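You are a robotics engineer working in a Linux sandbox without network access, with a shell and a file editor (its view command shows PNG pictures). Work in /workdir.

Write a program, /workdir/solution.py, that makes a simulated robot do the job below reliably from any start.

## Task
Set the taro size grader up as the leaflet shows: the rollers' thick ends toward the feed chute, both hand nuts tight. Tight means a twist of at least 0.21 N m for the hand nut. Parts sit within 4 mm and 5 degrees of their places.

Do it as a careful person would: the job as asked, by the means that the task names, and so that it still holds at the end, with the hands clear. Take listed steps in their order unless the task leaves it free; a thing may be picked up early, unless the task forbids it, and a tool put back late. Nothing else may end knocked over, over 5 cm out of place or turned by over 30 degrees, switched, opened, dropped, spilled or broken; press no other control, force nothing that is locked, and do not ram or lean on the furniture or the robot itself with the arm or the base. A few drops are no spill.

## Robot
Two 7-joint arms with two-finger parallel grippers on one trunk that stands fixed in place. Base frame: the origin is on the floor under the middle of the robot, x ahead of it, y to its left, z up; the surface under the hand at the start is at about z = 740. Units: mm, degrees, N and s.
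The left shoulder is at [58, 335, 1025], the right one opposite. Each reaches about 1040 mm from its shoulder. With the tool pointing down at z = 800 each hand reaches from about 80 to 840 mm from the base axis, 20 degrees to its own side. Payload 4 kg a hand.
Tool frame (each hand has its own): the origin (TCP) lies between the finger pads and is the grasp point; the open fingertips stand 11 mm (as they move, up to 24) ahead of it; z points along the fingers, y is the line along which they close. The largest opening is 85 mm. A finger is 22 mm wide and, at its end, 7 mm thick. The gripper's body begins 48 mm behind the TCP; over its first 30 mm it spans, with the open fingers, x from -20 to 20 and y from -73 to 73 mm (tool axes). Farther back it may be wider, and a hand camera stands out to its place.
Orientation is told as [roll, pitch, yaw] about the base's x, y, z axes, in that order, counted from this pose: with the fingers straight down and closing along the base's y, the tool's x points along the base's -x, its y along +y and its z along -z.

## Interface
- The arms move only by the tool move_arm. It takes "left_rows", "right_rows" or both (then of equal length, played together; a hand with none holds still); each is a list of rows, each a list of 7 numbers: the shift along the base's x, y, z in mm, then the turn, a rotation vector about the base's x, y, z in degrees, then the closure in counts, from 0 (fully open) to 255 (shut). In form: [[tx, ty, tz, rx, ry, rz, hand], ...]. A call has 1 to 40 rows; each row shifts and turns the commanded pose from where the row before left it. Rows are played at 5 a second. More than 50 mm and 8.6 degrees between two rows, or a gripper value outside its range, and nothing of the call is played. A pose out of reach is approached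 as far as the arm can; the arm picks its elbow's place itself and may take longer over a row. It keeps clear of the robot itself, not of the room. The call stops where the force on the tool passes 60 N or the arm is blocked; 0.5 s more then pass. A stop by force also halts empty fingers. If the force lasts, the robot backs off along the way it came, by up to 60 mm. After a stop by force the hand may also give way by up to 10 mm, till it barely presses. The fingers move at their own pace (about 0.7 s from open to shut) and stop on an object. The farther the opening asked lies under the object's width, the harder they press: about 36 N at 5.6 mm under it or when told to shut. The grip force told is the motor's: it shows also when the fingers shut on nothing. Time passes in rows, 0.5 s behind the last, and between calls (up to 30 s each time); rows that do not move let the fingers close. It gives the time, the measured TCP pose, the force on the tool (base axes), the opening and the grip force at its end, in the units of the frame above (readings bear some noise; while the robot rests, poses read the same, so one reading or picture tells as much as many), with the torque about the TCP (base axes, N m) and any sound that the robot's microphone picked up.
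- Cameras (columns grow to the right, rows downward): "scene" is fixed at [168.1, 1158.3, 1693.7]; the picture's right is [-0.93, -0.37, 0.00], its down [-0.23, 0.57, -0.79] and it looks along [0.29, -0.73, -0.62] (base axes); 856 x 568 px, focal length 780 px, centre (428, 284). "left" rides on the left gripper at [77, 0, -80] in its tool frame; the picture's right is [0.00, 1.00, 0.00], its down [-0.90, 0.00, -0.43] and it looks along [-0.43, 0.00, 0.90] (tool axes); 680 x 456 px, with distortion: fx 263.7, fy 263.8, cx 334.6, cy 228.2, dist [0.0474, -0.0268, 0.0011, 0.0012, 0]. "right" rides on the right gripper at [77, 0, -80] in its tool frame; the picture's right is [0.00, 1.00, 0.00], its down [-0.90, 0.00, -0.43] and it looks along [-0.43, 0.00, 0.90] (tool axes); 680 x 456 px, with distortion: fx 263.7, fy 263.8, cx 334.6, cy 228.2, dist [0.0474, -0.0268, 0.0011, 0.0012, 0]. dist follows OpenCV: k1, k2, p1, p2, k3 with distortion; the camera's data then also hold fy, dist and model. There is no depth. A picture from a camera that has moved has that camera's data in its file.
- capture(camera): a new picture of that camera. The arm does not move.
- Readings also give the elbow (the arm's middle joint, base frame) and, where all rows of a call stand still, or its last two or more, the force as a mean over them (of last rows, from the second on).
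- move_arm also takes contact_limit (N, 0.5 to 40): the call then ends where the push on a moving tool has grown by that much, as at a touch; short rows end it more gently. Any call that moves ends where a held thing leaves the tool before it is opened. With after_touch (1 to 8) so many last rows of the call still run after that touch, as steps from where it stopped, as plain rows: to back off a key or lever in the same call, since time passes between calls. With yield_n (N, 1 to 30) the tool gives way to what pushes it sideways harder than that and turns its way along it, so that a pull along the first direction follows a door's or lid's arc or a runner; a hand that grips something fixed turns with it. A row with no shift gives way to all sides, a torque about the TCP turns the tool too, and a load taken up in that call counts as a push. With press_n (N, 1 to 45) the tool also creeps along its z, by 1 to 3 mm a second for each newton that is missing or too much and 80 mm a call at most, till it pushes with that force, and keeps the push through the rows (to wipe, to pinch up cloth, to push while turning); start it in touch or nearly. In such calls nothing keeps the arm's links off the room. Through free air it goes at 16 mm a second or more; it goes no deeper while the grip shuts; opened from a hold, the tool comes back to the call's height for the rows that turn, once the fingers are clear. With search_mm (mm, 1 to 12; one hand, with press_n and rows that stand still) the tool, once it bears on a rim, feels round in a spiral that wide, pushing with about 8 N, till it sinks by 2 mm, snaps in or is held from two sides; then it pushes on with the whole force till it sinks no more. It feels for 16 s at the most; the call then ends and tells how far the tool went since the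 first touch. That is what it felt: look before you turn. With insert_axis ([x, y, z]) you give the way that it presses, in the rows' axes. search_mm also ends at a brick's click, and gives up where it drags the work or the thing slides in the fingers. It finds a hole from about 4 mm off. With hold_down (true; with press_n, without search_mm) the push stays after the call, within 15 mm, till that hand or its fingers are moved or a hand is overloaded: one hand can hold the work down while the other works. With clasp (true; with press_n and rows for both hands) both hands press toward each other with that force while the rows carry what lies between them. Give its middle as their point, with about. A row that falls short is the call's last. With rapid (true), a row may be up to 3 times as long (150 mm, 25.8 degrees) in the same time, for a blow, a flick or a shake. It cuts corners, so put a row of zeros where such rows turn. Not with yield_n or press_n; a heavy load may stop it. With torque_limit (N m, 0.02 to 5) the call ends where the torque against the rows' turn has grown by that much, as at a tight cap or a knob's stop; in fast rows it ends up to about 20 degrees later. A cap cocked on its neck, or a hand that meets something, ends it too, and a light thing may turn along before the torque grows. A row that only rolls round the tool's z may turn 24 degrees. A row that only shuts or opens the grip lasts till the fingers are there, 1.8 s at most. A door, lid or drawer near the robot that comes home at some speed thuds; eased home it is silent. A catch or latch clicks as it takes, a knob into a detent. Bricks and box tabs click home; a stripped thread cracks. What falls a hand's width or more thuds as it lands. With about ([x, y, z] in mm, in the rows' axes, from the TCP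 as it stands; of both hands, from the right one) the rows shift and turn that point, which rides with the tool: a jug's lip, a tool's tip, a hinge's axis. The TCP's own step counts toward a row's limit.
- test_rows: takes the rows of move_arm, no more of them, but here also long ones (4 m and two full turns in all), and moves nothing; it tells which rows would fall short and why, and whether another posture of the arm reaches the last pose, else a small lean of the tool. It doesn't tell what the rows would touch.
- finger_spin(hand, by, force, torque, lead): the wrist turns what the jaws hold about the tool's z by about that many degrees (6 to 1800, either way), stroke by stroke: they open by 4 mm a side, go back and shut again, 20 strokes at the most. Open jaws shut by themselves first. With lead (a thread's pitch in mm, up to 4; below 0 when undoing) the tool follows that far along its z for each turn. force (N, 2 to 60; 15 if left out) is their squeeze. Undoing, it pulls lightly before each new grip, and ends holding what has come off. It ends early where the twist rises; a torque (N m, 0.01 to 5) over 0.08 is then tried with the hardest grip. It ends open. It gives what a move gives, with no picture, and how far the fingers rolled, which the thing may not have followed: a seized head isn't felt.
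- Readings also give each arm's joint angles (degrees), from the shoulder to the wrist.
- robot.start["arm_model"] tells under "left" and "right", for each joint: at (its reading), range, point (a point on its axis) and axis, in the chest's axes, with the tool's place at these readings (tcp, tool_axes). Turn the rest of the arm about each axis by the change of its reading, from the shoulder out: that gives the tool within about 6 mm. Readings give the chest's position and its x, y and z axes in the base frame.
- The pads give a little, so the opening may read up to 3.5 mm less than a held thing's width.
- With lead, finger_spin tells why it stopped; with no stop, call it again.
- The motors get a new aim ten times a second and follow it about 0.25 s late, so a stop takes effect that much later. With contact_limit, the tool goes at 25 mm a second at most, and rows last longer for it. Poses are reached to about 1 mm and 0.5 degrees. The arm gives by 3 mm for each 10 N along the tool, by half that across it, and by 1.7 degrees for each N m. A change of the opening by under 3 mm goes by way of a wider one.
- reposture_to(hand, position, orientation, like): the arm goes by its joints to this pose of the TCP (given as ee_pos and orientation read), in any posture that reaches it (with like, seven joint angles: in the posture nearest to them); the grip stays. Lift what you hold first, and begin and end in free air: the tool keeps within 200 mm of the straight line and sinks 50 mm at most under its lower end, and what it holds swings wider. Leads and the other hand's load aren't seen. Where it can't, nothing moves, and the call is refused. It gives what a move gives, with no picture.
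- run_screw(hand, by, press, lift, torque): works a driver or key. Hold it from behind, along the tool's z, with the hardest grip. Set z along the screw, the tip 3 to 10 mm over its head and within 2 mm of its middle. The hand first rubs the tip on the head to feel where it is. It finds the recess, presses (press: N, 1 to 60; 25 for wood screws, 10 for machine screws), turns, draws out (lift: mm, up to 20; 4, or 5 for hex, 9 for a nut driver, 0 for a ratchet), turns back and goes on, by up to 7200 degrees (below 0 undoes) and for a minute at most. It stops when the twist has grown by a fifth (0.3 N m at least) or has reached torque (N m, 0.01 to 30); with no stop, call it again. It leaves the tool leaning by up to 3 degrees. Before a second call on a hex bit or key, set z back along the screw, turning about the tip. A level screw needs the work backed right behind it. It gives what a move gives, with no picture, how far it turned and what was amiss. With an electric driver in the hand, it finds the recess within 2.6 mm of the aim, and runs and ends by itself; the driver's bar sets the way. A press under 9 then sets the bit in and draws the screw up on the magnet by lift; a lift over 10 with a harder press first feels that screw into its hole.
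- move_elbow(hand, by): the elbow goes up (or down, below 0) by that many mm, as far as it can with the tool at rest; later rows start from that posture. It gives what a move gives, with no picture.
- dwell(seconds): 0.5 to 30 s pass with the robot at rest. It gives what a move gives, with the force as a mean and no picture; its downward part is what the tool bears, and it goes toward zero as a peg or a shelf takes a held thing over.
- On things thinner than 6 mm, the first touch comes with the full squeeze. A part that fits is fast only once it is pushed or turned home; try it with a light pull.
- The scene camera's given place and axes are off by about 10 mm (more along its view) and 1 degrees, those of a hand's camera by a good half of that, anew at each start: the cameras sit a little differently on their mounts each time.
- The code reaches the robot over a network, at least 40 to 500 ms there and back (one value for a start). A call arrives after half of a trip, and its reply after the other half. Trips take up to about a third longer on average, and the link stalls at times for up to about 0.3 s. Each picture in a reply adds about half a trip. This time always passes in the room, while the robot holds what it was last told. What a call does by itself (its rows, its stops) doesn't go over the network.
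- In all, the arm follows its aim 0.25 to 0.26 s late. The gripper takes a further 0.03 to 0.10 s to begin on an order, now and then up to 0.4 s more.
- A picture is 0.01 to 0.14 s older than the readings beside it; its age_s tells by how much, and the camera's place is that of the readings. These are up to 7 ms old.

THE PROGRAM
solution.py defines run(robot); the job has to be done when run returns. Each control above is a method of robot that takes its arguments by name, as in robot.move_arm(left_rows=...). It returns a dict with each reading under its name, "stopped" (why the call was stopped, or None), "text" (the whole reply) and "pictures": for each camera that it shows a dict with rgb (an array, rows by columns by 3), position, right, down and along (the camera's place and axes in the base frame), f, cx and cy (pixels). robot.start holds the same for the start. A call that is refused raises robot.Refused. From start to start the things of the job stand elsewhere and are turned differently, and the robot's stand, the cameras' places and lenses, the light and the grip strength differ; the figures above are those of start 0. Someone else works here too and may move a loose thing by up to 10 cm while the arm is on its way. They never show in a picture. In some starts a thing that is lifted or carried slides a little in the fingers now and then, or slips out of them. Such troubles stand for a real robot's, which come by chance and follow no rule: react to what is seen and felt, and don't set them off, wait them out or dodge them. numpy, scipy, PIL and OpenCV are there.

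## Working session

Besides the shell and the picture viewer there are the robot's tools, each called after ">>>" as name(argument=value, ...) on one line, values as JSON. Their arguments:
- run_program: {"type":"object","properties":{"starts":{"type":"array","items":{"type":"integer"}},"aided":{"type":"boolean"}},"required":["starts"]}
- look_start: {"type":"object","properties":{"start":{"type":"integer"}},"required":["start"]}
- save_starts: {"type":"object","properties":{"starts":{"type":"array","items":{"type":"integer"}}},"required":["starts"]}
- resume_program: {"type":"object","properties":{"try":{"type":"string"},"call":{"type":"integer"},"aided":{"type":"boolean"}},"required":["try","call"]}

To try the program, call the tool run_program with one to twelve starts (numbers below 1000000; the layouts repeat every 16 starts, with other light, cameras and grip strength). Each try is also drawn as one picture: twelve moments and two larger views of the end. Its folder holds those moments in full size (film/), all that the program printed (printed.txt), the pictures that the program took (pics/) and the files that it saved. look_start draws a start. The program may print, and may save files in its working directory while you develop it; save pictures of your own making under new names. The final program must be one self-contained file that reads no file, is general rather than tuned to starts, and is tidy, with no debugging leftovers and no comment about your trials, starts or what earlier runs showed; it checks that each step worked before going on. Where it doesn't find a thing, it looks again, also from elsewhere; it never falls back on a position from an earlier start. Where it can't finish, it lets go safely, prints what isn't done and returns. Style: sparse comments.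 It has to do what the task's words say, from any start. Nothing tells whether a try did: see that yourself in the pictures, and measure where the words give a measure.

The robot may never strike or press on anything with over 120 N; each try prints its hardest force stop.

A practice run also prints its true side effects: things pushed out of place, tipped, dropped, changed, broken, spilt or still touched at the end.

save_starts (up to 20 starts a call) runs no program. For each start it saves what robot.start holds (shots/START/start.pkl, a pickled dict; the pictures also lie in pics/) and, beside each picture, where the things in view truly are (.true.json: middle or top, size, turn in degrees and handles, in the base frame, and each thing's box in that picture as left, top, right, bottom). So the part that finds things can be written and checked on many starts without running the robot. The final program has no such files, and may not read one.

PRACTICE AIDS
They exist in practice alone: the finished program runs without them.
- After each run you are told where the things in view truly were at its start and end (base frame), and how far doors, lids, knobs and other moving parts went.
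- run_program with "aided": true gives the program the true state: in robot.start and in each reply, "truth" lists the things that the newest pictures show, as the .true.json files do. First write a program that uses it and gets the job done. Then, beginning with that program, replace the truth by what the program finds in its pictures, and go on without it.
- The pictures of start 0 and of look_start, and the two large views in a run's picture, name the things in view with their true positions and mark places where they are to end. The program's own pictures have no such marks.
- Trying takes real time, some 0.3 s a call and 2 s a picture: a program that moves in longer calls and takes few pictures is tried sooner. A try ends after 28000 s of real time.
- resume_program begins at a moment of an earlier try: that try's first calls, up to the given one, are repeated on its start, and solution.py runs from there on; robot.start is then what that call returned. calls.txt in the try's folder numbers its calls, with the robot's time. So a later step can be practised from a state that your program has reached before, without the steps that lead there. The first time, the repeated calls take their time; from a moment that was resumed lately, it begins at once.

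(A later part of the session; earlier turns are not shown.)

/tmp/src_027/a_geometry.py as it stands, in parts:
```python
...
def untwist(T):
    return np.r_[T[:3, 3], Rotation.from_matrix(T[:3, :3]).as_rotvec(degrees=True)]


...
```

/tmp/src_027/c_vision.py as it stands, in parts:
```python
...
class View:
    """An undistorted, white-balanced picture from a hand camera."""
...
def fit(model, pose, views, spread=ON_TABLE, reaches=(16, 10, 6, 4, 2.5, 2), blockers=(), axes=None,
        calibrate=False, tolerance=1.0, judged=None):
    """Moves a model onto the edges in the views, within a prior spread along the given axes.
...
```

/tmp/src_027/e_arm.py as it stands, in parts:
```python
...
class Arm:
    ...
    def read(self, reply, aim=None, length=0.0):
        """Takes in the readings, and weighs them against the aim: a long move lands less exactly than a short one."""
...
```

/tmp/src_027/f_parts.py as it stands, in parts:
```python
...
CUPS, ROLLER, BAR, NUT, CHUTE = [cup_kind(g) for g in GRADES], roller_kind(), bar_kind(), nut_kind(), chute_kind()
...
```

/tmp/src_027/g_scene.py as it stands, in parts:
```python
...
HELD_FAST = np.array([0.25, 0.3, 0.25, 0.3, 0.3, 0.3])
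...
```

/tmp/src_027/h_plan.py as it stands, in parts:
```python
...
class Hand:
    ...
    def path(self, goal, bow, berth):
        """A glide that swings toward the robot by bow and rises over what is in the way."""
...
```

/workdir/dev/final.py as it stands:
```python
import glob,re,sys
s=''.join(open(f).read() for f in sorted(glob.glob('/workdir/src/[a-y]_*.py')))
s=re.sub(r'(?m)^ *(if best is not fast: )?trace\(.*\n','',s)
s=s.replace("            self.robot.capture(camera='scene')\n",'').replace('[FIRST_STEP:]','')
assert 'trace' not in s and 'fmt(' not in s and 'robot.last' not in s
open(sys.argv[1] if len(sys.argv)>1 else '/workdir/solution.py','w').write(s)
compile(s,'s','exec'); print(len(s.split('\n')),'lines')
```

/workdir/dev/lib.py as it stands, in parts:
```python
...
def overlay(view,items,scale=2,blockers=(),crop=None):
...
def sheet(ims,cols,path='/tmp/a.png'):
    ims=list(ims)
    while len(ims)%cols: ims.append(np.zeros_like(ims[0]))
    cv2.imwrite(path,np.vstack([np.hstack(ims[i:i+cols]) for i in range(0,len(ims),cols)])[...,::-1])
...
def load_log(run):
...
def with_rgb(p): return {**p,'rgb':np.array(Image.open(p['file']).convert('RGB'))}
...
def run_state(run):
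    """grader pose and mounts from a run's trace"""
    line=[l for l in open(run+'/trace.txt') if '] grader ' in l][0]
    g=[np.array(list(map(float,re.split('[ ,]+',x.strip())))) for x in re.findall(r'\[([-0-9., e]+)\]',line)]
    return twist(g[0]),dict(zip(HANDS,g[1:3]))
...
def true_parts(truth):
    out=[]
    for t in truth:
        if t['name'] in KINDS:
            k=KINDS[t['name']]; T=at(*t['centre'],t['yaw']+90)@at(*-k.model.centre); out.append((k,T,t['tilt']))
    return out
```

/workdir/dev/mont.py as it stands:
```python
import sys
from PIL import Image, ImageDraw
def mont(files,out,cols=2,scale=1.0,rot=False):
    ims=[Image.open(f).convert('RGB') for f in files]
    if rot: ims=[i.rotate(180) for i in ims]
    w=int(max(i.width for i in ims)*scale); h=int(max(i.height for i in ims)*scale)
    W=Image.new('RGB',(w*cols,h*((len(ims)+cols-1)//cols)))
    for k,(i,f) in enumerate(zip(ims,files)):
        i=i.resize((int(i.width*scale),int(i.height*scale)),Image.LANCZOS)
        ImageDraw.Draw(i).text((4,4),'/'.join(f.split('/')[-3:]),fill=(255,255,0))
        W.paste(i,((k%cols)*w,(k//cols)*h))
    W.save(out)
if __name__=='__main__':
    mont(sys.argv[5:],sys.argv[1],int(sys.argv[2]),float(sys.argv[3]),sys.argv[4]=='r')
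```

>>> run_program(starts=[112,104,95], aided=true)

```text
start 112: the program ran to its end; ended at 1247 s after 435 calls; force stops 0; side effects: none; picture: runs/030_start112/film.png
truly, at the start (base frame, mm): green grade cup middle [775.0, -267.0, 768.0], turned -150.0 degrees; yellow grade cup middle [556.0, -425.0, 768.0], turned 127.0 degrees; orange grade cup middle [795.0, -439.0, 768.0], turned -19.0 degrees; red grade cup middle [581.0, -242.0, 768.0], turned 68.0 degrees; stepped roller middle [484.0, 42.0, 770.0], turned -87.0 degrees; keeper bar middle [393.0, 346.0, 745.0], turned 72.0 degrees; stepped roller middle [556.0, 46.0, 770.0], turned -87.0 degrees; keeper bar middle [643.0, 522.0, 745.0], turned 64.0 degrees; feed chute middle [688.0, 381.0, 766.0], turned -159.0 degrees; hand nut middle [355.0, 126.0, 749.0], turned -1.0 degrees; hand nut middle [405.0, 20.0, 749.0], turned 142.0 degrees; roller rest middle [519.0, 44.0, 756.0], turned -87.0 degrees
truly, at the end (base frame, mm): green grade cup middle [694.0, 153.0, 774.0], turned -90.0 degrees; yellow grade cup middle [695.0, 68.0, 774.0], turned -90.0 degrees; orange grade cup middle [695.0, -18.0, 774.0], turned 90.0 degrees; red grade cup middle [694.0, -102.0, 774.0], turned -90.0 degrees; stepped roller middle [659.0, 24.0, 858.0], turned -90.0 degrees; keeper bar middle [694.0, 204.0, 870.0], turned 90.0 degrees; stepped roller middle [729.0, 23.0, 858.0], turned -90.0 degrees; keeper bar middle [694.0, -154.0, 870.0], turned 90.0 degrees; feed chute middle [694.0, 272.0, 903.0], turned -90.0 degrees; hand nut middle [624.0, 204.0, 884.0], turned 42.0 degrees; hand nut middle [624.0, -154.0, 884.0], turned 11.0 degrees
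[]

start 104: the program ran to its end; ended at 1555 s after 518 calls; force stops 0; side effects: none; picture: runs/030_start104/film.png
truly, at the start (base frame, mm): green grade cup middle [732.0, -238.0, 768.0], turned -112.0 degrees; yellow grade cup middle [555.0, -426.0, 768.0], turned 168.0 degrees; orange grade cup middle [720.0, -393.0, 768.0], turned 33.0 degrees; red grade cup middle [464.0, -260.0, 768.0], turned -103.0 degrees; stepped roller middle [483.0, 50.0, 770.0], turned -92.0 degrees; keeper bar middle [346.0, 205.0, 745.0], turned -131.0 degrees; stepped roller middle [555.0, 48.0, 770.0], turned -92.0 degrees; keeper bar middle [431.0, 369.0, 745.0], turned -118.0 degrees; feed chute middle [704.0, 390.0, 766.0], turned 86.0 degrees; hand nut middle [396.0, 103.0, 749.0], turned 97.0 degrees; hand nut middle [487.0, 486.0, 749.0], turned -86.0 degrees; roller rest middle [518.0, 49.0, 756.0], turned -92.0 degrees
truly, at the end (base frame, mm): green grade cup middle [695.0, 153.0, 774.0], turned -90.0 degrees; yellow grade cup middle [694.0, 67.0, 774.0], turned -90.0 degrees; orange grade cup middle [695.0, -17.0, 774.0], turned 90.0 degrees; red grade cup middle [694.0, -102.0, 774.0], turned -91.0 degrees; stepped roller middle [729.0, 24.0, 858.0], turned -90.0 degrees; keeper bar middle [695.0, -154.0, 870.0], turned 90.0 degrees; stepped roller middle [659.0, 24.0, 858.0], turned -90.0 degrees; keeper bar middle [693.0, 204.0, 870.0], turned -90.0 degrees; feed chute middle [694.0, 274.0, 903.0], turned -90.0 degrees; hand nut middle [624.0, -154.0, 884.0], turned -33.0 degrees; hand nut middle [624.0, 204.0, 884.0], turned -48.0 degrees
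setback: stopped in row 6 (left hand): the held thing left the tool
setback: stopped in row 10 (left hand): the held thing left the tool
setback: stopped in row 4 (left hand): the force on the tool changed by as much as was asked
setback: there is nowhere to put it
[]

start 95: the program ran to its end; ended at 1399 s after 475 calls; force stops 0; side effects: none; picture: runs/030_start95/film.png
truly, at the start (base frame, mm): green grade cup middle [733.0, -356.0, 768.0], turned -122.0 degrees; yellow grade cup middle [548.0, -531.0, 768.0], turned 150.0 degrees; orange grade cup middle [694.0, -556.0, 768.0], turned 94.0 degrees; red grade cup middle [512.0, -335.0, 768.0], turned -112.0 degrees; stepped roller middle [475.0, -49.0, 770.0], turned -87.0 degrees; keeper bar middle [470.0, 396.0, 745.0], turned 69.0 degrees; stepped roller middle [547.0, -45.0, 770.0], turned -87.0 degrees; keeper bar middle [500.0, 216.0, 745.0], turned -74.0 degrees; feed chute middle [830.0, 290.0, 766.0], turned 75.0 degrees; hand nut middle [468.0, 313.0, 749.0], turned 134.0 degrees; hand nut middle [398.0, 34.0, 749.0], turned -53.0 degrees; roller rest middle [510.0, -47.0, 756.0], turned -87.0 degrees
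truly, at the end (base frame, mm): green grade cup middle [694.0, 53.0, 774.0], turned -89.0 degrees; yellow grade cup middle [695.0, -31.0, 774.0], turned -90.0 degrees; orange grade cup middle [695.0, -117.0, 774.0], turned 90.0 degrees; red grade cup middle [694.0, -203.0, 774.0], turned -90.0 degrees; stepped roller middle [660.0, -76.0, 858.0], turned -90.0 degrees; keeper bar middle [694.0, 104.0, 870.0], turned 90.0 degrees; stepped roller middle [729.0, -76.0, 858.0], turned -90.0 degrees; keeper bar middle [694.0, -253.0, 870.0], turned -90.0 degrees; feed chute middle [693.0, 173.0, 903.0], turned -90.0 degrees; hand nut middle [624.0, 104.0, 884.0], turned -154.0 degrees; hand nut middle [624.0, -254.0, 884.0], turned -170.0 degrees
setback: stopped in row 11 (left hand): the held thing left the tool
setback: stopped in row 16 (left hand): the held thing left the tool
[]
```

```bash
cd /workdir; for r in 112 104 95; do echo == $r; grep -E "PLAN keeper|fast keeper|slid|SETBACK" runs/030_start$r/trace.txt | cut -c1-200; done; grep -h " fast " runs/030_*/trace.txt | grep -v keeper | cut -c1-160 | awk '{$1="";$2="";$3="";print}' | sort
```

```text
== 112
[189 t=371 cpu=34]   slid roller [-0.08  1.67 -1.32 -0.25 -0.07 -0.16] m 0.96 w 0.85 n 128 c 0.87
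[221 t=432 cpu=36]   slid roller [-0.33  0.14 -0.19 -0.01  0.11  0.05] m 0.95 w 0.85 n 128 c 0.87
[248 t=483 cpu=41] PLAN keeper bar left seat (328,366,766 y161 l2,7) -> (626,204,892 y-179 l0,7) 34
[261 t=514 cpu=42]   fast keeper bar [ 0.02 -0.25 -0.09 -0.01  0.02 -0.04] m 0.75 w 0.24 n 107 c 0.72
[273 t=539 cpu=43] PLAN keeper bar left seat (571,558,767 y153 l-9,-20) -> (614,-153,893 y-179 l0,-22) 34
[289 t=577 cpu=45]   fast keeper bar [-0.1  -0.42 -0.06 -0.04  0.05 -0.02] m 0.98 w 0.95 n 137 c 0.96
[327 t=653 cpu=50]   slid hand nut [-1.08 -0.23  0.77 -0.02  0.13 -0.  ] m 0.97 w 0.92 n 58 c 0.80
[365 t=914 cpu=52]   slid hand nut [ 0.42 -0.04  1.12  0.01 -1.07  0.04] m 0.98 w 0.96 n 62 c 0.83
== 104
[81 t=181 cpu=29]   slid red cup [-0.48 -0.   -0.47  0.2   0.05  0.35] m 0.97 w 0.93 n 184 c 0.89
[104 t=236 cpu=32]   slid orange cup [-0.65 -0.24 -6.26 -0.74  0.64  0.1 ] m 0.91 w 0.80 n 224 c 0.79
[190 t=438 cpu=47]   slid roller [ 0.04  1.03 -0.52  0.08  0.04 -0.05] m 0.93 w 0.70 n 134 c 0.86
[216 t=497 cpu=48] SETBACK stopped in row 6 (left hand): the held thing left the tool; the commanded pose is now the measured one
[262 t=590 cpu=56] PLAN keeper bar left seat (372,400,766 y152 l3,6) -> (627,204,892 y-179 l0,7) 34
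[271 t=618 cpu=56] SETBACK stopped in row 10 (left hand): the held thing left the tool; the commanded pose is now the measured one
[282 t=642 cpu=63] PLAN keeper bar left seat (365,341,767 y161 l0,7) -> (627,204,892 y-179 l0,7) 34
[293 t=677 cpu=64]   fast keeper bar [ 0.03 -0.36 -0.28 -0.02  0.09 -0.11] m 0.80 w 0.24 n 106 c 0.72
[293 t=677 cpu=64]   slid keeper bar [ 8.6  -0.16 12.35  0.15 -4.08 -0.29] m 0.82 w 0.64 n 96 c 0.76
[295 t=680 cpu=65]   fast keeper bar [ 0.01 -0.11 -0.01  0.01 -0.   -0.06] m 0.39 w 0.02 n 96 c 0.38
[295 t=680 cpu=65]   slid keeper bar [ 9.08 -0.09  7.94  0.04 -1.1  -0.22] m 0.65 w 0.28 n 85 c 0.61
[297 t=683 cpu=65]   fast keeper bar [ 0.    0.38  0.85  0.06 -0.43  0.32] m 0.60 w 0.33 n 84 c 0.54
[297 t=683 cpu=66]   slid keeper bar [ 2.51  0.02  2.52 -0.11 -0.34 -0.04] m 0.61 w 0.38 n 82 c 0.59
[298 t=685 cpu=66] SETBACK stopped in row 4 (left hand): the force on the tool changed by as much as was asked; the commanded pose now lies on the row's line, as far along as the tool got
[303 t=690 cpu=66]   fast keeper bar [ 0.    0.22  0.56  0.04 -0.28  0.18] m 0.60 w 0.32 n 82 c 0.55
[307 t=698 cpu=67] SETBACK there is nowhere to put it
[315 t=712 cpu=75] PLAN keeper bar left seat (599,203,920 y179 l1,-12) -> (615,204,893 y-179 l0,-22) 34
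[325 t=741 cpu=76]   fast keeper bar [-0.02 -0.34 -0.09 -0.01  0.06 -0.18] m 0.68 w 0.71 n 137 c 0.67
[342 t=777 cpu=77] PLAN keeper bar right seat (399,158,765 y-40 l0,0) -> (624,-153,891 y-179 l0,0) 34
[361 t=823 cpu=78]   fast keeper bar [-0.03  0.13  0.06  0.01 -0.03 -0.06] m 0.94 w 0.93 n 108 c 0.90
[490 t=1484 cpu=89]   slid feed chute [ 0.02 -2.07 -1.89 -3.64  0.12 -0.07] m 0.91 w 0.78 n 194 c 0.79
== 95
[129 t=280 cpu=23]   slid green cup [ 0.01 -0.05 -0.01 -0.64 -0.04 -0.55] m 0.69 w 0.36 n 217 c 0.61
[140 t=309 cpu=24]   slid green cup [-0.1  -0.32 -7.09  1.32  0.47 -0.39] m 0.75 w 0.59 n 235 c 0.68
[204 t=443 cpu=34]   slid roller [-0.09  1.19  0.18 -0.38  0.02 -0.01] m 1.00 w 1.00 n 104 c 0.96
[231 t=490 cpu=39] PLAN keeper bar left seat (404,421,765 y158 l0,0) -> (623,104,891 y-179 l0,0) 34
[243 t=526 cpu=40]   fast keeper bar [-0.    0.1  -0.05 -0.    0.02  0.16] m 0.70 w 0.49 n 103 c 0.68
[257 t=555 cpu=41] PLAN keeper bar right seat (432,197,765 y-164 l0,0) -> (623,-253,891 y-179 l0,0) 34
[269 t=591 cpu=42]   fast keeper bar [-0.06 -0.12  0.04  0.    0.01 -0.09] m 0.89 w 0.86 n 111 c 0.87
[317 t=684 cpu=45] SETBACK stopped in row 11 (left hand): the held thing left the tool; the commanded pose is now the measured one
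[413 t=1262 cpu=55]   slid feed chute [ 2.   -0.3  -0.44 -0.53 -2.16  0.46] m 0.95 w 0.78 n 204 c 0.84
[429 t=1297 cpu=56] SETBACK stopped in row 16 (left hand): the held thing left the tool; the commanded pose is now the measured one
[451 t=1339 cpu=58]   slid feed chute [ 0.3   0.15  0.6   0.1  -0.04  0.15] m 0.98 w 0.92 n 209 c 0.92
   fast feed chute [ 0.08 -0.13 -0.15 -0.12 0.11 -0.03] m 0.97 w 0.93 n 307 c 0.88
   fast feed chute [ 0.08 -0.47 -0.11 -0.18 0.03 -0.2 ] m 0.55 w 0.27 n 194 c 0.51
   fast feed chute [ 0.15 -0.11 0.12 -0.09 -0.06 0.11] m 0.53 w 0.31 n 195 c 0.48
   fast feed chute [-0.09 -0.04 0.15 -0.12 0.08 -0.07] m 0.90 w 0.57 n 204 c 0.85
   fast green cup [ 0.02 -0.01 -0.03 -0.02 0.03 -0.02] m 0.76 w 0.55 n 235 c 0.69
   fast green cup [ 0.04 -0.61 0.04 -0.06 -0.03 -0.42] m 0.65 w 0.19 n 218 c 0.57
   fast green cup [ 0.13 -0.59 0.01 -0.09 -0.01 -0.37] m 0.19 w 0.03 n 216 c 0.17
   fast green cup [-0.19 -1.19 -0.28 -0.01 0.15 -0.52] m 0.98 w 0.94 n 152 c 0.87
   fast green cup [-0.51 -0.16 -0.28 0.07 0.26 -0.17] m 0.98 w 0.96 n 177 c 0.93
   fast hand nut [ 0.17 0.04 -0.15 0. -0.01 0. ] m 0.95 w 0.82 n 60 c 0.80
   fast hand nut [-0.03 0.04 -0.03 -0. -0.01 0. ] m 0.93 w 0.89 n 59 c 0.80
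   fast hand nut [-0.15 0. 0.12 -0. -0.01 0.01] m 0.95 w 0.86 n 64 c 0.82
   fast hand nut [-0.18 0.16 0.16 -0. 0. 0. ] m 0.95 w 0.91 n 64 c 0.79
   fast hand nut [-0.26 -0.03 0.22 -0. 0.01 0. ] m 0.92 w 0.78 n 62 c 0.80
   fast hand nut [-0.58 -0.16 0.45 -0.01 0.06 0. ] m 0.79 w 0.66 n 58 c 0.63
   fast orange cup [-0.05 0.03 -0.03 0.03 0.04 0.01] m 0.92 w 0.78 n 224 c 0.78
   fast orange cup [-0.1 0.37 0.04 -0.14 -0.02 0.38] m 0.94 w 0.83 n 225 c 0.77
   fast orange cup [-0.27 -0.24 -0.17 0.07 0.15 -0.07] m 0.96 w 0.90 n 224 c 0.89
   fast orange cup [-0.73 0.62 -0.74 0.08 0.53 0.25] m 0.55 w 0.21 n 215 c 0.46
   fast red cup [ 0.22 -0.05 0.25 -0.17 -0.14 0.25] m 0.98 w 0.93 n 188 c 0.88
   fast red cup [-0.04 0.32 0.03 0.02 0.01 0.29] m 0.69 w 0.52 n 217 c 0.60
   fast red cup [-0.34 0.21 -0.22 0.18 0.19 0.02] m 0.92 w 0.80 n 184 c 0.82
   fast roller [ 0.01 0. -0.04 -0.02 0. -0.12] m 0.99 w 0.98 n 107 c 0.96
   fast roller [-0.06 0.14 -0.02 -0.2 0. 0.01] m 0.88 w 0.23 n 107 c 0.83
   fast roller [-0.12 0.07 -0.13 0.1 -0.01 -0.01] m 0.83 w 0.13 n 132 c 0.80
   fast roller [-0.2 0.01 -0.11 -0.09 -0.01 -0.07] m 0.99 w 0.93 n 101 c 0.93
   fast roller [-0.33 0.03 -0.01 -0.01 -0.02 0.02] m 0.91 w 0.76 n 127 c 0.85
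   fast roller [-0.39 0.03 -0.34 0.15 -0.04 0.04] m 0.90 w 0.56 n 126 c 0.80
   fast yellow cup [-0.06 0.42 0. -0. 0. 0.26] m 0.96 w 0.87 n 226 c 0.84
   fast yellow cup [-0.12 0.17 0.13 -0.19 -0.08 0.28] m 0.97 w 0.93 n 225 c 0.82
   fast yellow cup [-0.19 -0.09 -0.13 -0.13 0.13 0.05] m 0.97 w 0.80 n 216 c 0.86
```

```bash
cd /workdir; cat > dev/hb.py <<'EOF'
exec(open('dev/lib.py').read())
import sys
ims=[]
for a in sys.argv[1:]:
    r,n=a.split(':'); run='runs/'+r; n=int(n)
    G,M=run_state(run); L=load_log(run); h=L[n][1]['camera']; last=[x[2] for x in L[:n] if x[0]!='capture'][-1]
    v=View(with_rgb(L[n][2]['pictures'][h]),M[h],last[h+'_grip_width'])
    tp=true_parts(L[n][2]['truth']); k,T,t=min([x for x in tp if x[0] is BAR],key=lambda x:norm(x[1][:3,3]-v.tool[:3,3]))
    T=fit(BAR.model,T,[v],HELD_FAST,(3,2,2)).pose
    print(a,untwist(T),t,untwist(inv(v.tool)@T),M[h])
    ims.append(overlay(v,[(BAR.model,T)],scale=3)[0:1050,930:1330])
sheet(ims,len(ims))
EOF
python3 dev/hb.py 030_start104:293 030_start112:261 030_start95:243 030_start104:325 030_start104:361
```

```text
030_start104:293 [691.09 205.84 903.86   0.01  -0.21  -0.07] 3 [  68.37    0.3    18.28 -179.5    -0.2    12.87] [ 8.34 -0.76 -1.64  0.18 -0.32  0.54  0.  ]
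030_start112:261 [ 692.88  203.94  906.09   -0.33    0.   -179.99] 0 [  70.12    0.22   17.25   -0.12 -172.64   -0.13] [ 4.87 -0.49 -7.11 -0.49 -0.09  0.22  0.  ]
030_start95:243 [ 691.89  106.22  906.06   -0.22   -0.02 -179.72] 0 [ 70.23  -0.02  27.02   0.08 179.67  -0.05] [-1.61  2.49  4.58  0.33 -0.01  0.38 -0.  ]
030_start104:325 [693.12 204.26 904.98  -0.02  -0.05  -0.14] 1 [ 61.28   0.37  55.83 176.27   0.1   35.11] [ 8.34 -0.76 -1.64  0.18 -0.32  0.54  0.  ]
030_start104:361 [ 694.02 -152.03  905.01    0.07   -0.   -179.99] 0 [ 69.57  -0.12  26.36  -0.23 179.8   -0.06] [-4.97  0.45 -0.14 -0.27  0.22  0.55 -0.  ]
```

View /tmp/a.png

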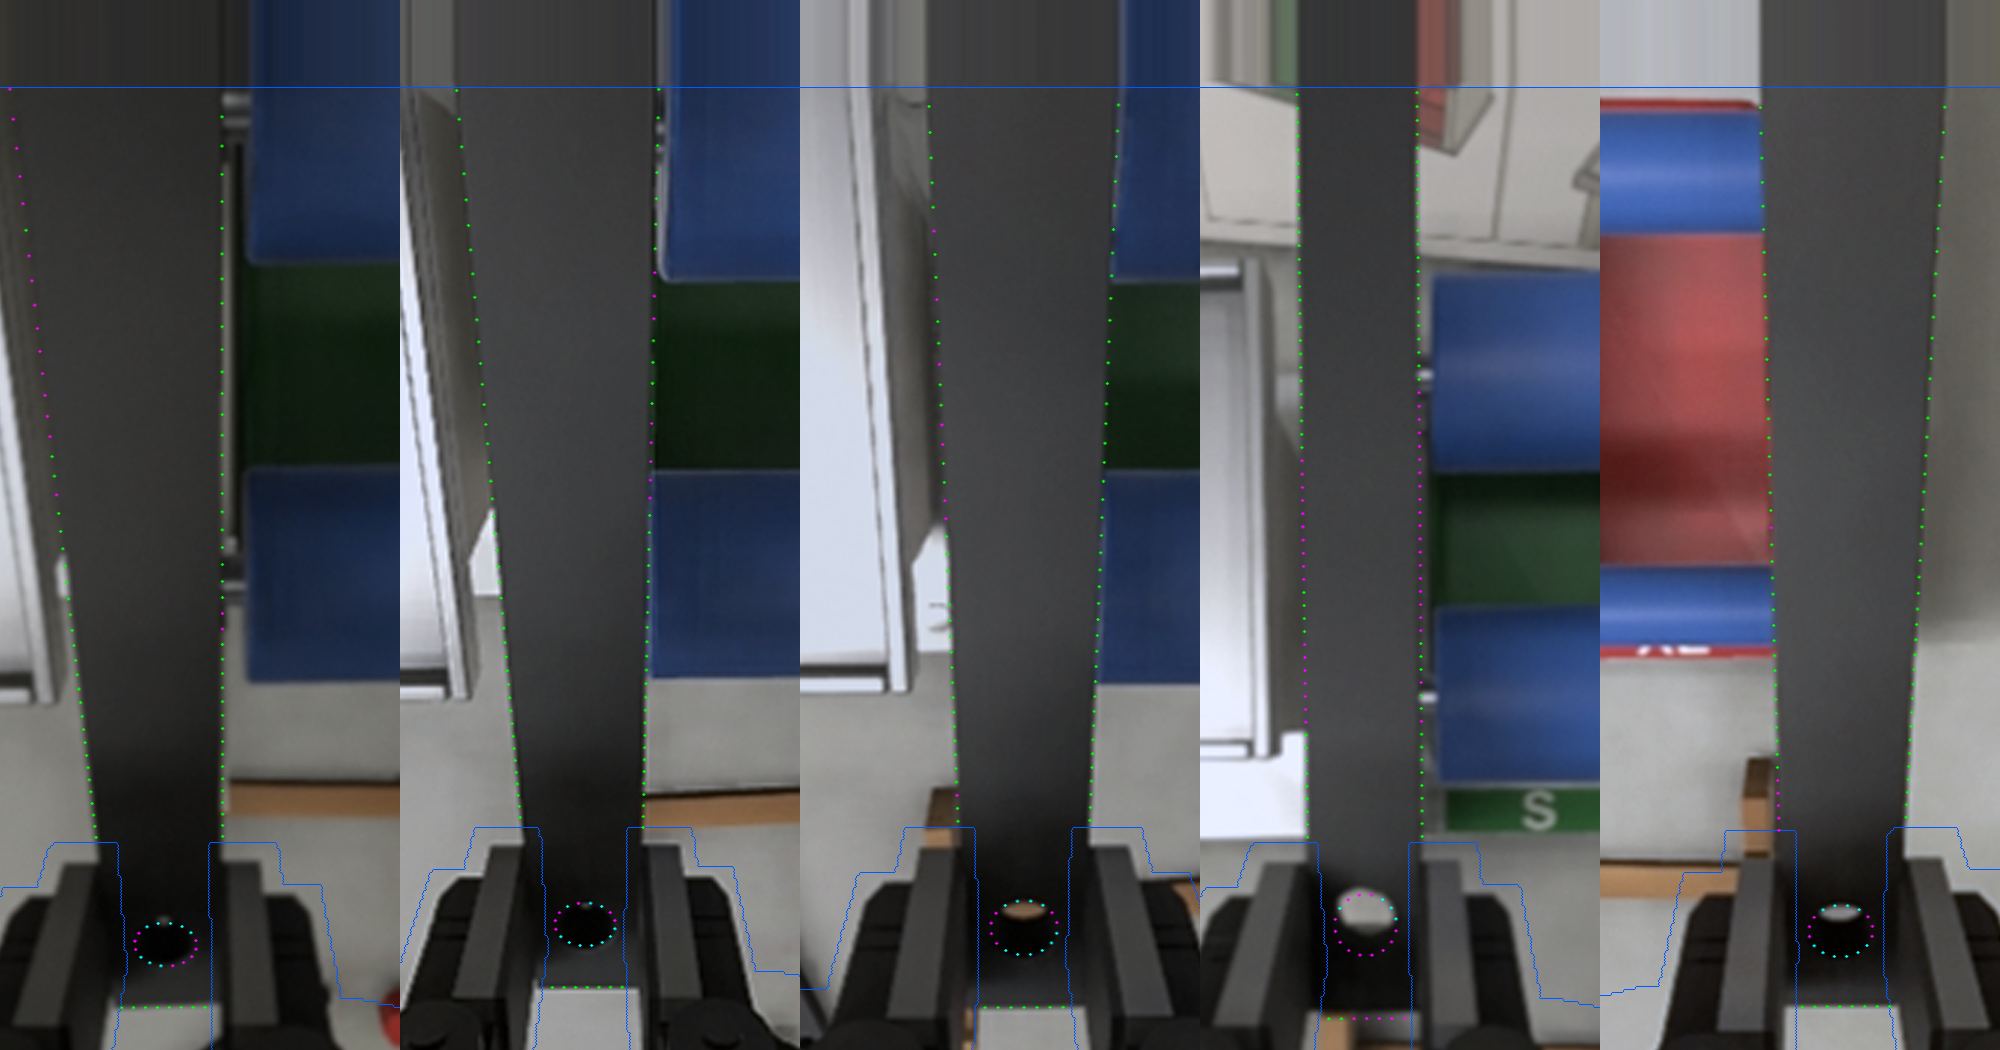

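```bash
cd /workdir; python3 - <<'EOF'
import glob
for run,pics in (('029_start104',(151,159)),('027_start95',range(120,200))):
    caps=[l.split()[0] for l in open(f'runs/{run}/calls.txt') if 'capture' in l]
    P=[int(p.split('/')[-1][:3]) for p in sorted(glob.glob(f'runs/{run}/pics/*.png')) if '/000_' not in p]
    print(len(caps),len(P),[(p,c) for p,c in zip(P,caps) if p in pics])
EOF
sed -n 146,162p runs/029_start104/calls.txt
cat > solution.py <<'EOF'
def run(robot):
    print(robot.start['text'])
    robot.capture(camera='right'); robot.capture(camera='scene')
EOF
ls runs/027_start95/pics/*.png | awk -F/ '{print $4}' | sed -n 24,42p | tr '\n' ' '
```

```text
113 113 [(151, '122'), (159, '129')]
91 91 [(123, '99'), (126, '102'), (136, '110'), (151, '123'), (162, '133'), (174, '144'), (179, '148'), (181, '150'), (189, '157'), (191, '159')]
146 330.4 s move_arm
147 337.2 s move_arm
148 339.9 s move_arm
149 340.3 s capture
150 341.9 s move_arm
151 345.8 s move_arm
152 350.4 s move_arm
153 352.4 s move_arm
154 354.0 s move_arm
155 355.3 s move_arm
156 357.2 s move_arm
157 357.5 s capture
158 361.4 s move_arm
159 363.7 s move_arm
160 364.1 s capture
161 368.7 s move_arm
162 370.7 s move_arm
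089_right.png 092_right.png 102_right.png 104_right.png 117_right.png 123_right.png 126_right.png 136_right.png 151_right.png 162_right.png 174_right.png 179_right.png 181_right.png 189_right.png 191_right.png 201_right.png 215_right.png 220_right.png 223_right.png 
```

```bash
cd /workdir; sed -n 121,130p runs/029_start104/calls.txt; P=runs/027_start95/pics; python3 dev/mont.py /tmp/a.png 3 0.9 n $P/126_right.png $P/136_right.png $P/151_right.png $P/162_right.png $P/174_right.png $P/201_right.png
```

```text
121 281.9 s move_arm
122 282.2 s capture
123 284.4 s move_arm
124 285.8 s move_arm
125 288.0 s move_arm
126 289.2 s move_arm
127 290.8 s move_arm
128 294.7 s move_arm
129 295.0 s capture
130 298.0 s move_arm
```

>>> resume_program(try="029_start104", call=125, aided=true)

```text
start 104: the program ran to its end; ended at 289 s after 2 calls; force stops 0; side effects: grader cup yellow is still touched; picture: runs/031_start104/film.png
truly, at the start (base frame, mm): green grade cup middle [732.0, -238.0, 768.0], turned -112.0 degrees; yellow grade cup middle [555.0, -426.0, 768.0], turned 168.0 degrees; orange grade cup middle [720.0, -393.0, 768.0], turned 33.0 degrees; red grade cup middle [464.0, -260.0, 768.0], turned -103.0 degrees; stepped roller middle [483.0, 50.0, 770.0], turned -92.0 degrees; keeper bar middle [346.0, 205.0, 745.0], turned -131.0 degrees; stepped roller middle [555.0, 48.0, 770.0], turned -92.0 degrees; keeper bar middle [431.0, 369.0, 745.0], turned -118.0 degrees; feed chute middle [704.0, 390.0, 766.0], turned 86.0 degrees; hand nut middle [396.0, 103.0, 749.0], turned 97.0 degrees; hand nut middle [487.0, 486.0, 749.0], turned -86.0 degrees; roller rest middle [518.0, 49.0, 756.0], turned -92.0 degrees
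truly, at the end (base frame, mm): green grade cup middle [732.0, -238.0, 768.0], turned -112.0 degrees; yellow grade cup middle [608.0, -409.0, 768.0], turned 166.0 degrees; orange grade cup middle [694.0, -16.0, 774.0], turned 90.0 degrees; red grade cup middle [694.0, -102.0, 774.0], turned -90.0 degrees; stepped roller middle [483.0, 50.0, 770.0], turned -92.0 degrees; keeper bar middle [346.0, 205.0, 745.0], turned -131.0 degrees; stepped roller middle [555.0, 48.0, 770.0], turned -92.0 degrees; keeper bar middle [431.0, 369.0, 745.0], turned -118.0 degrees; feed chute middle [704.0, 390.0, 766.0], turned 86.0 degrees; hand nut middle [396.0, 103.0, 749.0], turned 97.0 degrees; hand nut middle [487.0, 486.0, 749.0], turned -86.0 degrees; roller rest middle [518.0, 49.0, 756.0], turned -92.0 degrees
t: 288.0
left_ee_pos: [349.9, 402.7, 997.4]
left_orientation: [-0.1, -0.1, 180.0]
left_ft_force: [0.1, 0.6, 0.5]
left_torque: [-0.01, 0.0, 0.0]
left_grip_width: 85.2
left_grip_force: 0.0
left_joint angles: [0.2, 2.0, 15.0, 114.2, -0.5, 64.0, 15.1]
left_elbow: [74.7, 332.7, 1441.7]
right_ee_pos: [563.1, -367.7, 818.2]
right_orientation: [0.0, 7.6, 168.0]
right_ft_force: [0.1, 0.5, 1.2]
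right_torque: [-0.04, 0.01, 0.01]
right_grip_width: 22.2
right_grip_force: 0.0
right_joint angles: [3.9, 37.4, 11.4, 101.4, -10.4, 34.6, 1.0]
right_elbow: [318.4, -318.0, 1354.9]
right joints allow a turn about the tool's z of: [220.0, -240.0]
chest position: [-0.0, -0.1, 1024.8]
chest axes: [[1.0, 0.0, 0.0], [0.0, 1.0, 0.0], [0.0, 0.0, 1.0]]
stopped in row 7 (right hand): the force on the tool changed by as much as was asked; the commanded pose now lies on the row's line, as far along as the tool got
```

View /tmp/a.png

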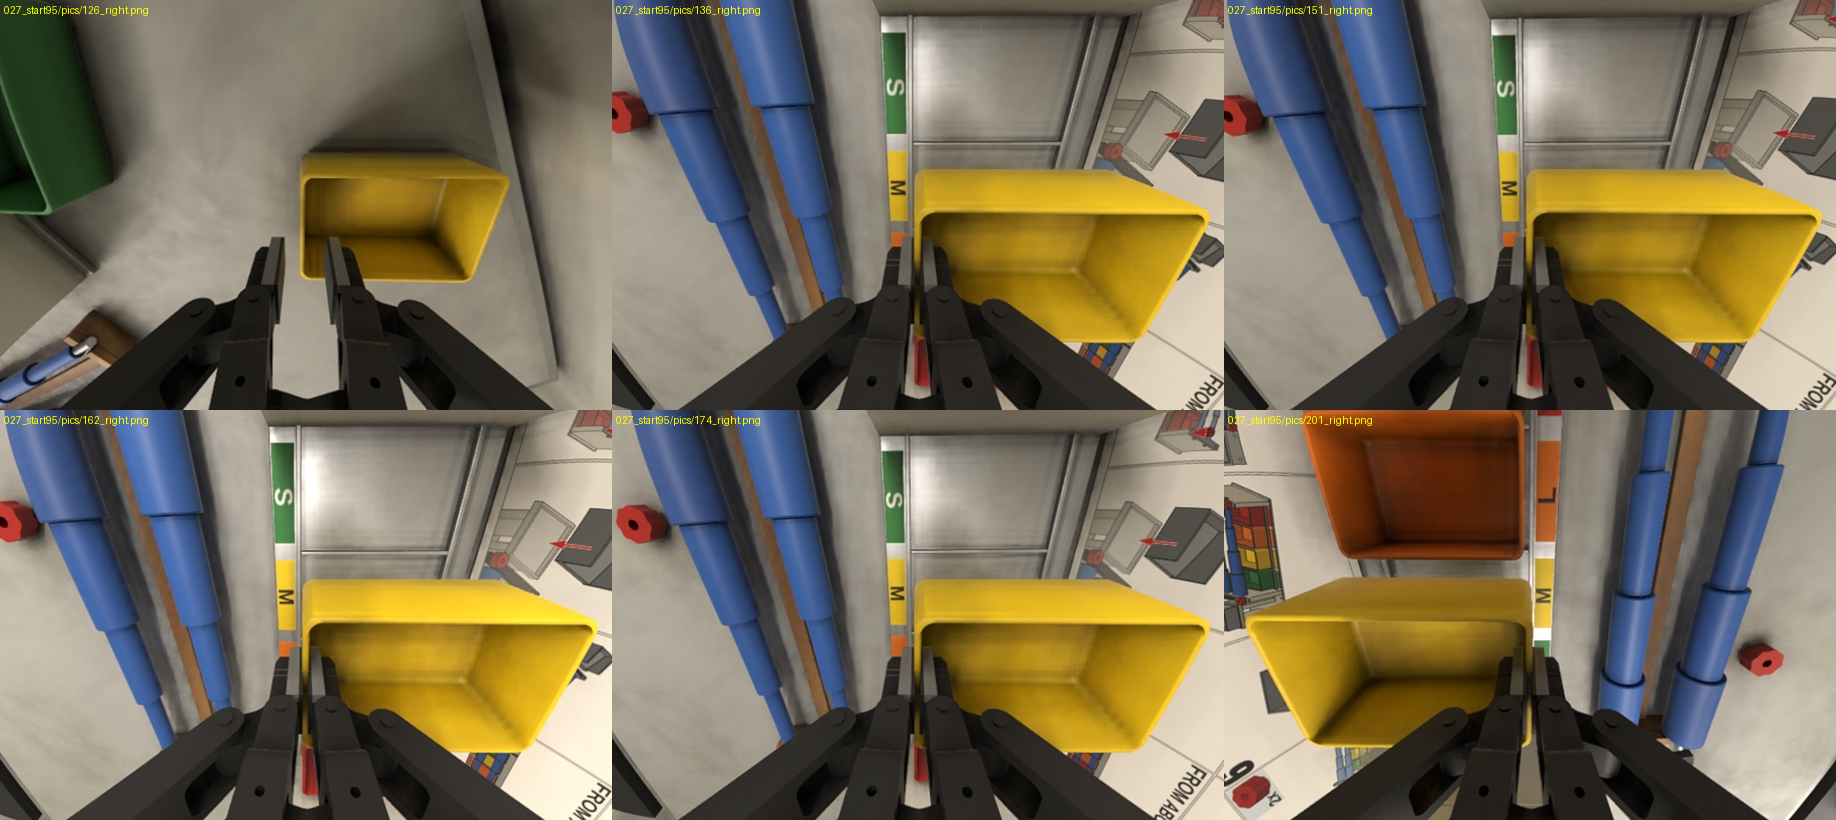

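```bash
cd /workdir; sed -n 110,134p runs/027_start95/calls.txt | tr '\n' ';'
cat > solution.py <<'EOF'
def run(robot):
    print([l for l in robot.start['text'].split('\n') if not l.startswith(('left','chest','truth'))])
    r=robot.capture(camera='right'); robot.capture(camera='scene')
    print([(t['name'],t['centre'],t['yaw'],t['tilt']) for t in r['truth'] if 'cup' in t['name']])
EOF
```

```text
110 233.2 s capture;111 235.2 s move_arm;112 238.8 s move_arm;113 240.2 s move_arm;114 241.5 s move_arm;115 242.8 s move_arm;116 244.2 s move_arm;117 245.5 s move_arm;118 250.0 s move_arm;119 253.4 s move_arm;120 254.6 s move_arm;121 256.7 s move_arm;122 258.5 s move_arm;123 258.7 s capture;124 263.3 s move_arm;125 264.6 s move_arm;126 265.9 s move_arm;127 267.2 s move_arm;128 271.7 s move_arm;129 275.1 s move_arm;130 276.3 s move_arm;131 278.5 s move_arm;132 280.3 s move_arm;133 280.5 s capture;134 282.7 s move_arm;
```

>>> resume_program(try="027_start95", call=119, aided=true)

```text
start 95: the program ran to its end; ended at 254 s after 2 calls; force stops 0; side effects: grader cup yellow is still touched; picture: runs/032_start95/film.png
truly, at the start (base frame, mm): green grade cup middle [733.0, -356.0, 768.0], turned -122.0 degrees; yellow grade cup middle [548.0, -531.0, 768.0], turned 150.0 degrees; orange grade cup middle [694.0, -556.0, 768.0], turned 94.0 degrees; red grade cup middle [512.0, -335.0, 768.0], turned -112.0 degrees; stepped roller middle [475.0, -49.0, 770.0], turned -87.0 degrees; keeper bar middle [470.0, 396.0, 745.0], turned 69.0 degrees; stepped roller middle [547.0, -45.0, 770.0], turned -87.0 degrees; keeper bar middle [500.0, 216.0, 745.0], turned -74.0 degrees; feed chute middle [830.0, 290.0, 766.0], turned 75.0 degrees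; hand nut middle [468.0, 313.0, 749.0], turned 134.0 degrees; hand nut middle [398.0, 34.0, 749.0], turned -53.0 degrees; roller rest middle [510.0, -47.0, 756.0], turned -87.0 degrees
truly, at the end (base frame, mm): green grade cup middle [733.0, -356.0, 768.0], turned -122.0 degrees; yellow grade cup middle [696.0, -31.0, 781.0], turned -91.0 degrees; orange grade cup middle [695.0, -117.0, 774.0], turned 90.0 degrees; red grade cup middle [694.0, -202.0, 774.0], turned -90.0 degrees; stepped roller middle [475.0, -49.0, 770.0], turned -87.0 degrees; keeper bar middle [470.0, 396.0, 745.0], turned 69.0 degrees; stepped roller middle [547.0, -45.0, 770.0], turned -87.0 degrees; keeper bar middle [500.0, 216.0, 745.0], turned -74.0 degrees; feed chute middle [830.0, 290.0, 766.0], turned 75.0 degrees; hand nut middle [468.0, 313.0, 749.0], turned 134.0 degrees; hand nut middle [398.0, 34.0, 749.0], turned -53.0 degrees; roller rest middle [510.0, -47.0, 756.0], turned -87.0 degrees; leaflet middle [880.0, -28.0, 873.0], turned -90.0 degrees
['t: 253.4', 'right_ee_pos: [638.2, -30.3, 808.5]', 'right_orientation: [-0.1, 0.7, -90.5]', 'right_ft_force: [-1.0, -0.5, 3.0]', 'right_mean force: [-0.38, -0.38, 2.46]', 'right_torque: [0.13, -0.04, 0.0]', 'right_grip_width: 2.5', 'right_grip_force: 19.7', 'right_joint angles: [21.5, 60.1, -14.4, 53.7, 12.8, 67.3, 55.8]', 'right_elbow: [398.7, -203.3, 1235.3]', "right joints allow a turn about the tool's z of: [260.0, -130.0]"]
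[('green grade cup', [733.0, -356.0, 768.0], -122.0, 0), ('yellow grade cup', [696.0, -31.0, 781.0], -90.0, 1), ('orange grade cup', [695.0, -117.0, 774.0], 90.0, 0), ('red grade cup', [694.0, -202.0, 774.0], -90.0, 0)]
```

```bash
cd /workdir; cat > solution.py <<'EOF'
def run(robot):
    show=lambda r:print([l for l in r['text'].split('\n') if not l.startswith(('left','chest','truth','right_joint','right_elbow','right joints'))])
    show(robot.move_arm(right_rows=[[0,0,0,0,0,0,255]]*3,press_n=6,search_mm=5,insert_axis=[0,0,-1]))
    show(robot.move_arm(right_rows=[[0,0,0,0,0,0,255]]*8,press_n=2.5,insert_axis=[0,0,-1]))
    r=robot.capture(camera='right')
    print([(t['name'],t['centre'],t['yaw'],t['tilt']) for t in r['truth'] if 'cup' in t['name']])
EOF
cat dev/mkscenes.py | head -30; python3 - <<'EOF'
import pickle,os
H=pickle.load(open('/tmp/held.pkl','rb')); print(len(H),sum(os.path.exists('/workdir/'+h['pic']['file']) for h in H))
EOF
cat runs/029_start104/pics/370_left.json | head -50 | tr -d ' \n'; nproc
```

```text
# scenes from the survey pictures of runs, with the present vision code
import sys
exec(open('dev/lib.py').read())
def trace(*a): pass
out={}
for run in sys.argv[2:]:
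    G,M=run_state(run); L=load_log(run); vs=[]; last=None
    for name,kw,r in L:
        if name!='capture': last=r
        elif kw['camera']!='scene': h=kw['camera']; vs.append(View(with_rgb(r['pictures'][h]),M[h],last[h+'_grip_width']))
        if len(vs)==16: break
    sc=Scene(dict(left=G,right=G)); sc.find_surroundings(vs); sc.search(vs)
    print(run,untwist(sc.sights[1][1]),[p.kind.name for p in sc.missing()],flush=True)
    out[run]=(G,sc.sights[1][1],sc.limits,[p.pose for p in sc.parts])
pickle.dump(out,open(sys.argv[1],'wb'))
120 0
{"position":[715.2,203.4,1002.9],"right":[-0.0036,-1.0,0.0001],"down":[-0.8378,0.003,0.546],"along":[-0.546,0.0019,-0.8378],"f":263.7,"cx":334.6,"cy":228.2,"fy":263.8,"dist":[0.0474,-0.0268,0.0011,0.0012,0],"model":"radial","age_s":0.025}2
```

>>> resume_program(try="027_start95", call=119, aided=true)

```text
start 95: the program ran to its end; ended at 264 s after 3 calls; force stops 0; side effects: grader cup yellow is still touched; picture: runs/033_start95/film.png
truly, at the start (base frame, mm): green grade cup middle [733.0, -356.0, 768.0], turned -122.0 degrees; yellow grade cup middle [548.0, -531.0, 768.0], turned 150.0 degrees; orange grade cup middle [694.0, -556.0, 768.0], turned 94.0 degrees; red grade cup middle [512.0, -335.0, 768.0], turned -112.0 degrees; stepped roller middle [475.0, -49.0, 770.0], turned -87.0 degrees; keeper bar middle [470.0, 396.0, 745.0], turned 69.0 degrees; stepped roller middle [547.0, -45.0, 770.0], turned -87.0 degrees; keeper bar middle [500.0, 216.0, 745.0], turned -74.0 degrees; feed chute middle [830.0, 290.0, 766.0], turned 75.0 degrees; hand nut middle [468.0, 313.0, 749.0], turned 134.0 degrees; hand nut middle [398.0, 34.0, 749.0], turned -53.0 degrees; roller rest middle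 [510.0, -47.0, 756.0], turned -87.0 degrees
truly, at the end (base frame, mm): green grade cup middle [733.0, -356.0, 768.0], turned -122.0 degrees; yellow grade cup middle [693.0, -34.0, 774.0], turned -90.0 degrees; orange grade cup middle [695.0, -117.0, 774.0], turned 90.0 degrees; red grade cup middle [694.0, -202.0, 774.0], turned -90.0 degrees; stepped roller middle [475.0, -49.0, 770.0], turned -87.0 degrees; keeper bar middle [470.0, 396.0, 745.0], turned 69.0 degrees; stepped roller middle [547.0, -45.0, 770.0], turned -87.0 degrees; keeper bar middle [500.0, 216.0, 745.0], turned -74.0 degrees; feed chute middle [830.0, 290.0, 766.0], turned 75.0 degrees; hand nut middle [468.0, 313.0, 749.0], turned 134.0 degrees; hand nut middle [398.0, 34.0, 749.0], turned -53.0 degrees; roller rest middle [510.0, -47.0, 756.0], turned -87.0 degrees; leaflet middle [880.0, -28.0, 873.0], turned -90.0 degrees
['t: 261.6', 'right_ee_pos: [635.3, -32.3, 801.6]', 'right_orientation: [0.0, -2.4, -90.1]', 'right_ft_force: [1.2, 0.0, 2.0]', 'right_mean force: [-1.44, -0.05, 4.93]', 'right_torque: [0.02, -0.01, 0.01]', 'right_grip_width: 2.5', 'right_grip_force: 19.9', 'the right tool went since the first touch: [-2.9, -2.2, -7.1]', 'stopped in row 3 (right hand): it sank and bears again, or is held from two sides; the commanded pose is now the measured one']
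['t: 263.9', 'right_ee_pos: [635.2, -32.3, 801.6]', 'right_orientation: [0.0, -2.3, -90.1]', 'right_ft_force: [0.0, -0.6, -0.3]', 'right_mean force: [0.22, -0.28, 1.77]', 'right_torque: [0.03, 0.02, -0.02]', 'right_grip_width: 2.5', 'right_grip_force: 20.3']
[('green grade cup', [733.0, -356.0, 768.0], -122.0, 0), ('yellow grade cup', [693.0, -34.0, 774.0], -90.0, 0), ('orange grade cup', [695.0, -117.0, 774.0], 90.0, 0), ('red grade cup', [694.0, -202.0, 774.0], -90.0, 0)]
```

```bash
cd /workdir; diff -rq src /tmp/src_027; python3 dev/final.py; cmp solution.py dev/final_027.txt && echo restored; ls runs/029_start104/pics | wc -l; ls runs/027_start95/pics | wc -l; ls runs/030_start104; cat src/a_geometry.py | grep -n "^def \|^class " | tr '\n' ' '
```

```text
2074 lines
restored
232
188
calls.txt
film
film.png
log.pkl
pics
printed.txt
solution.py
trace.txt
22:def twist(v): 29:def untwist(T): 33:def at(x=0.0, y=0.0, z=0.0, yaw=0.0): 37:def turn(axis, angle): 41:def moved(T, shift): 45:def spun(T, axis, angle, centre=None): 50:def carry(T, points): 54:def unit(v): 58:def wrap(angle): 62:def heading(v): 66:def angle_between(a, b): 70:def rectangle(x0, x1, y0, y1): 74:def circle(radius, x=0.0, y=0.0, sides=24): 79:def rounded(half_x, half_y, radius): 87:def level(outline, z): 91:def along_line(a, b, spacing): 96:class Prism: 133:def box(x0, x1, y0, y1, z0, z1, **options): 137:class Model: 178:def hidden(blockers, points, eye): 186:def gap(model, pose, others, enough=25.0): 
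```

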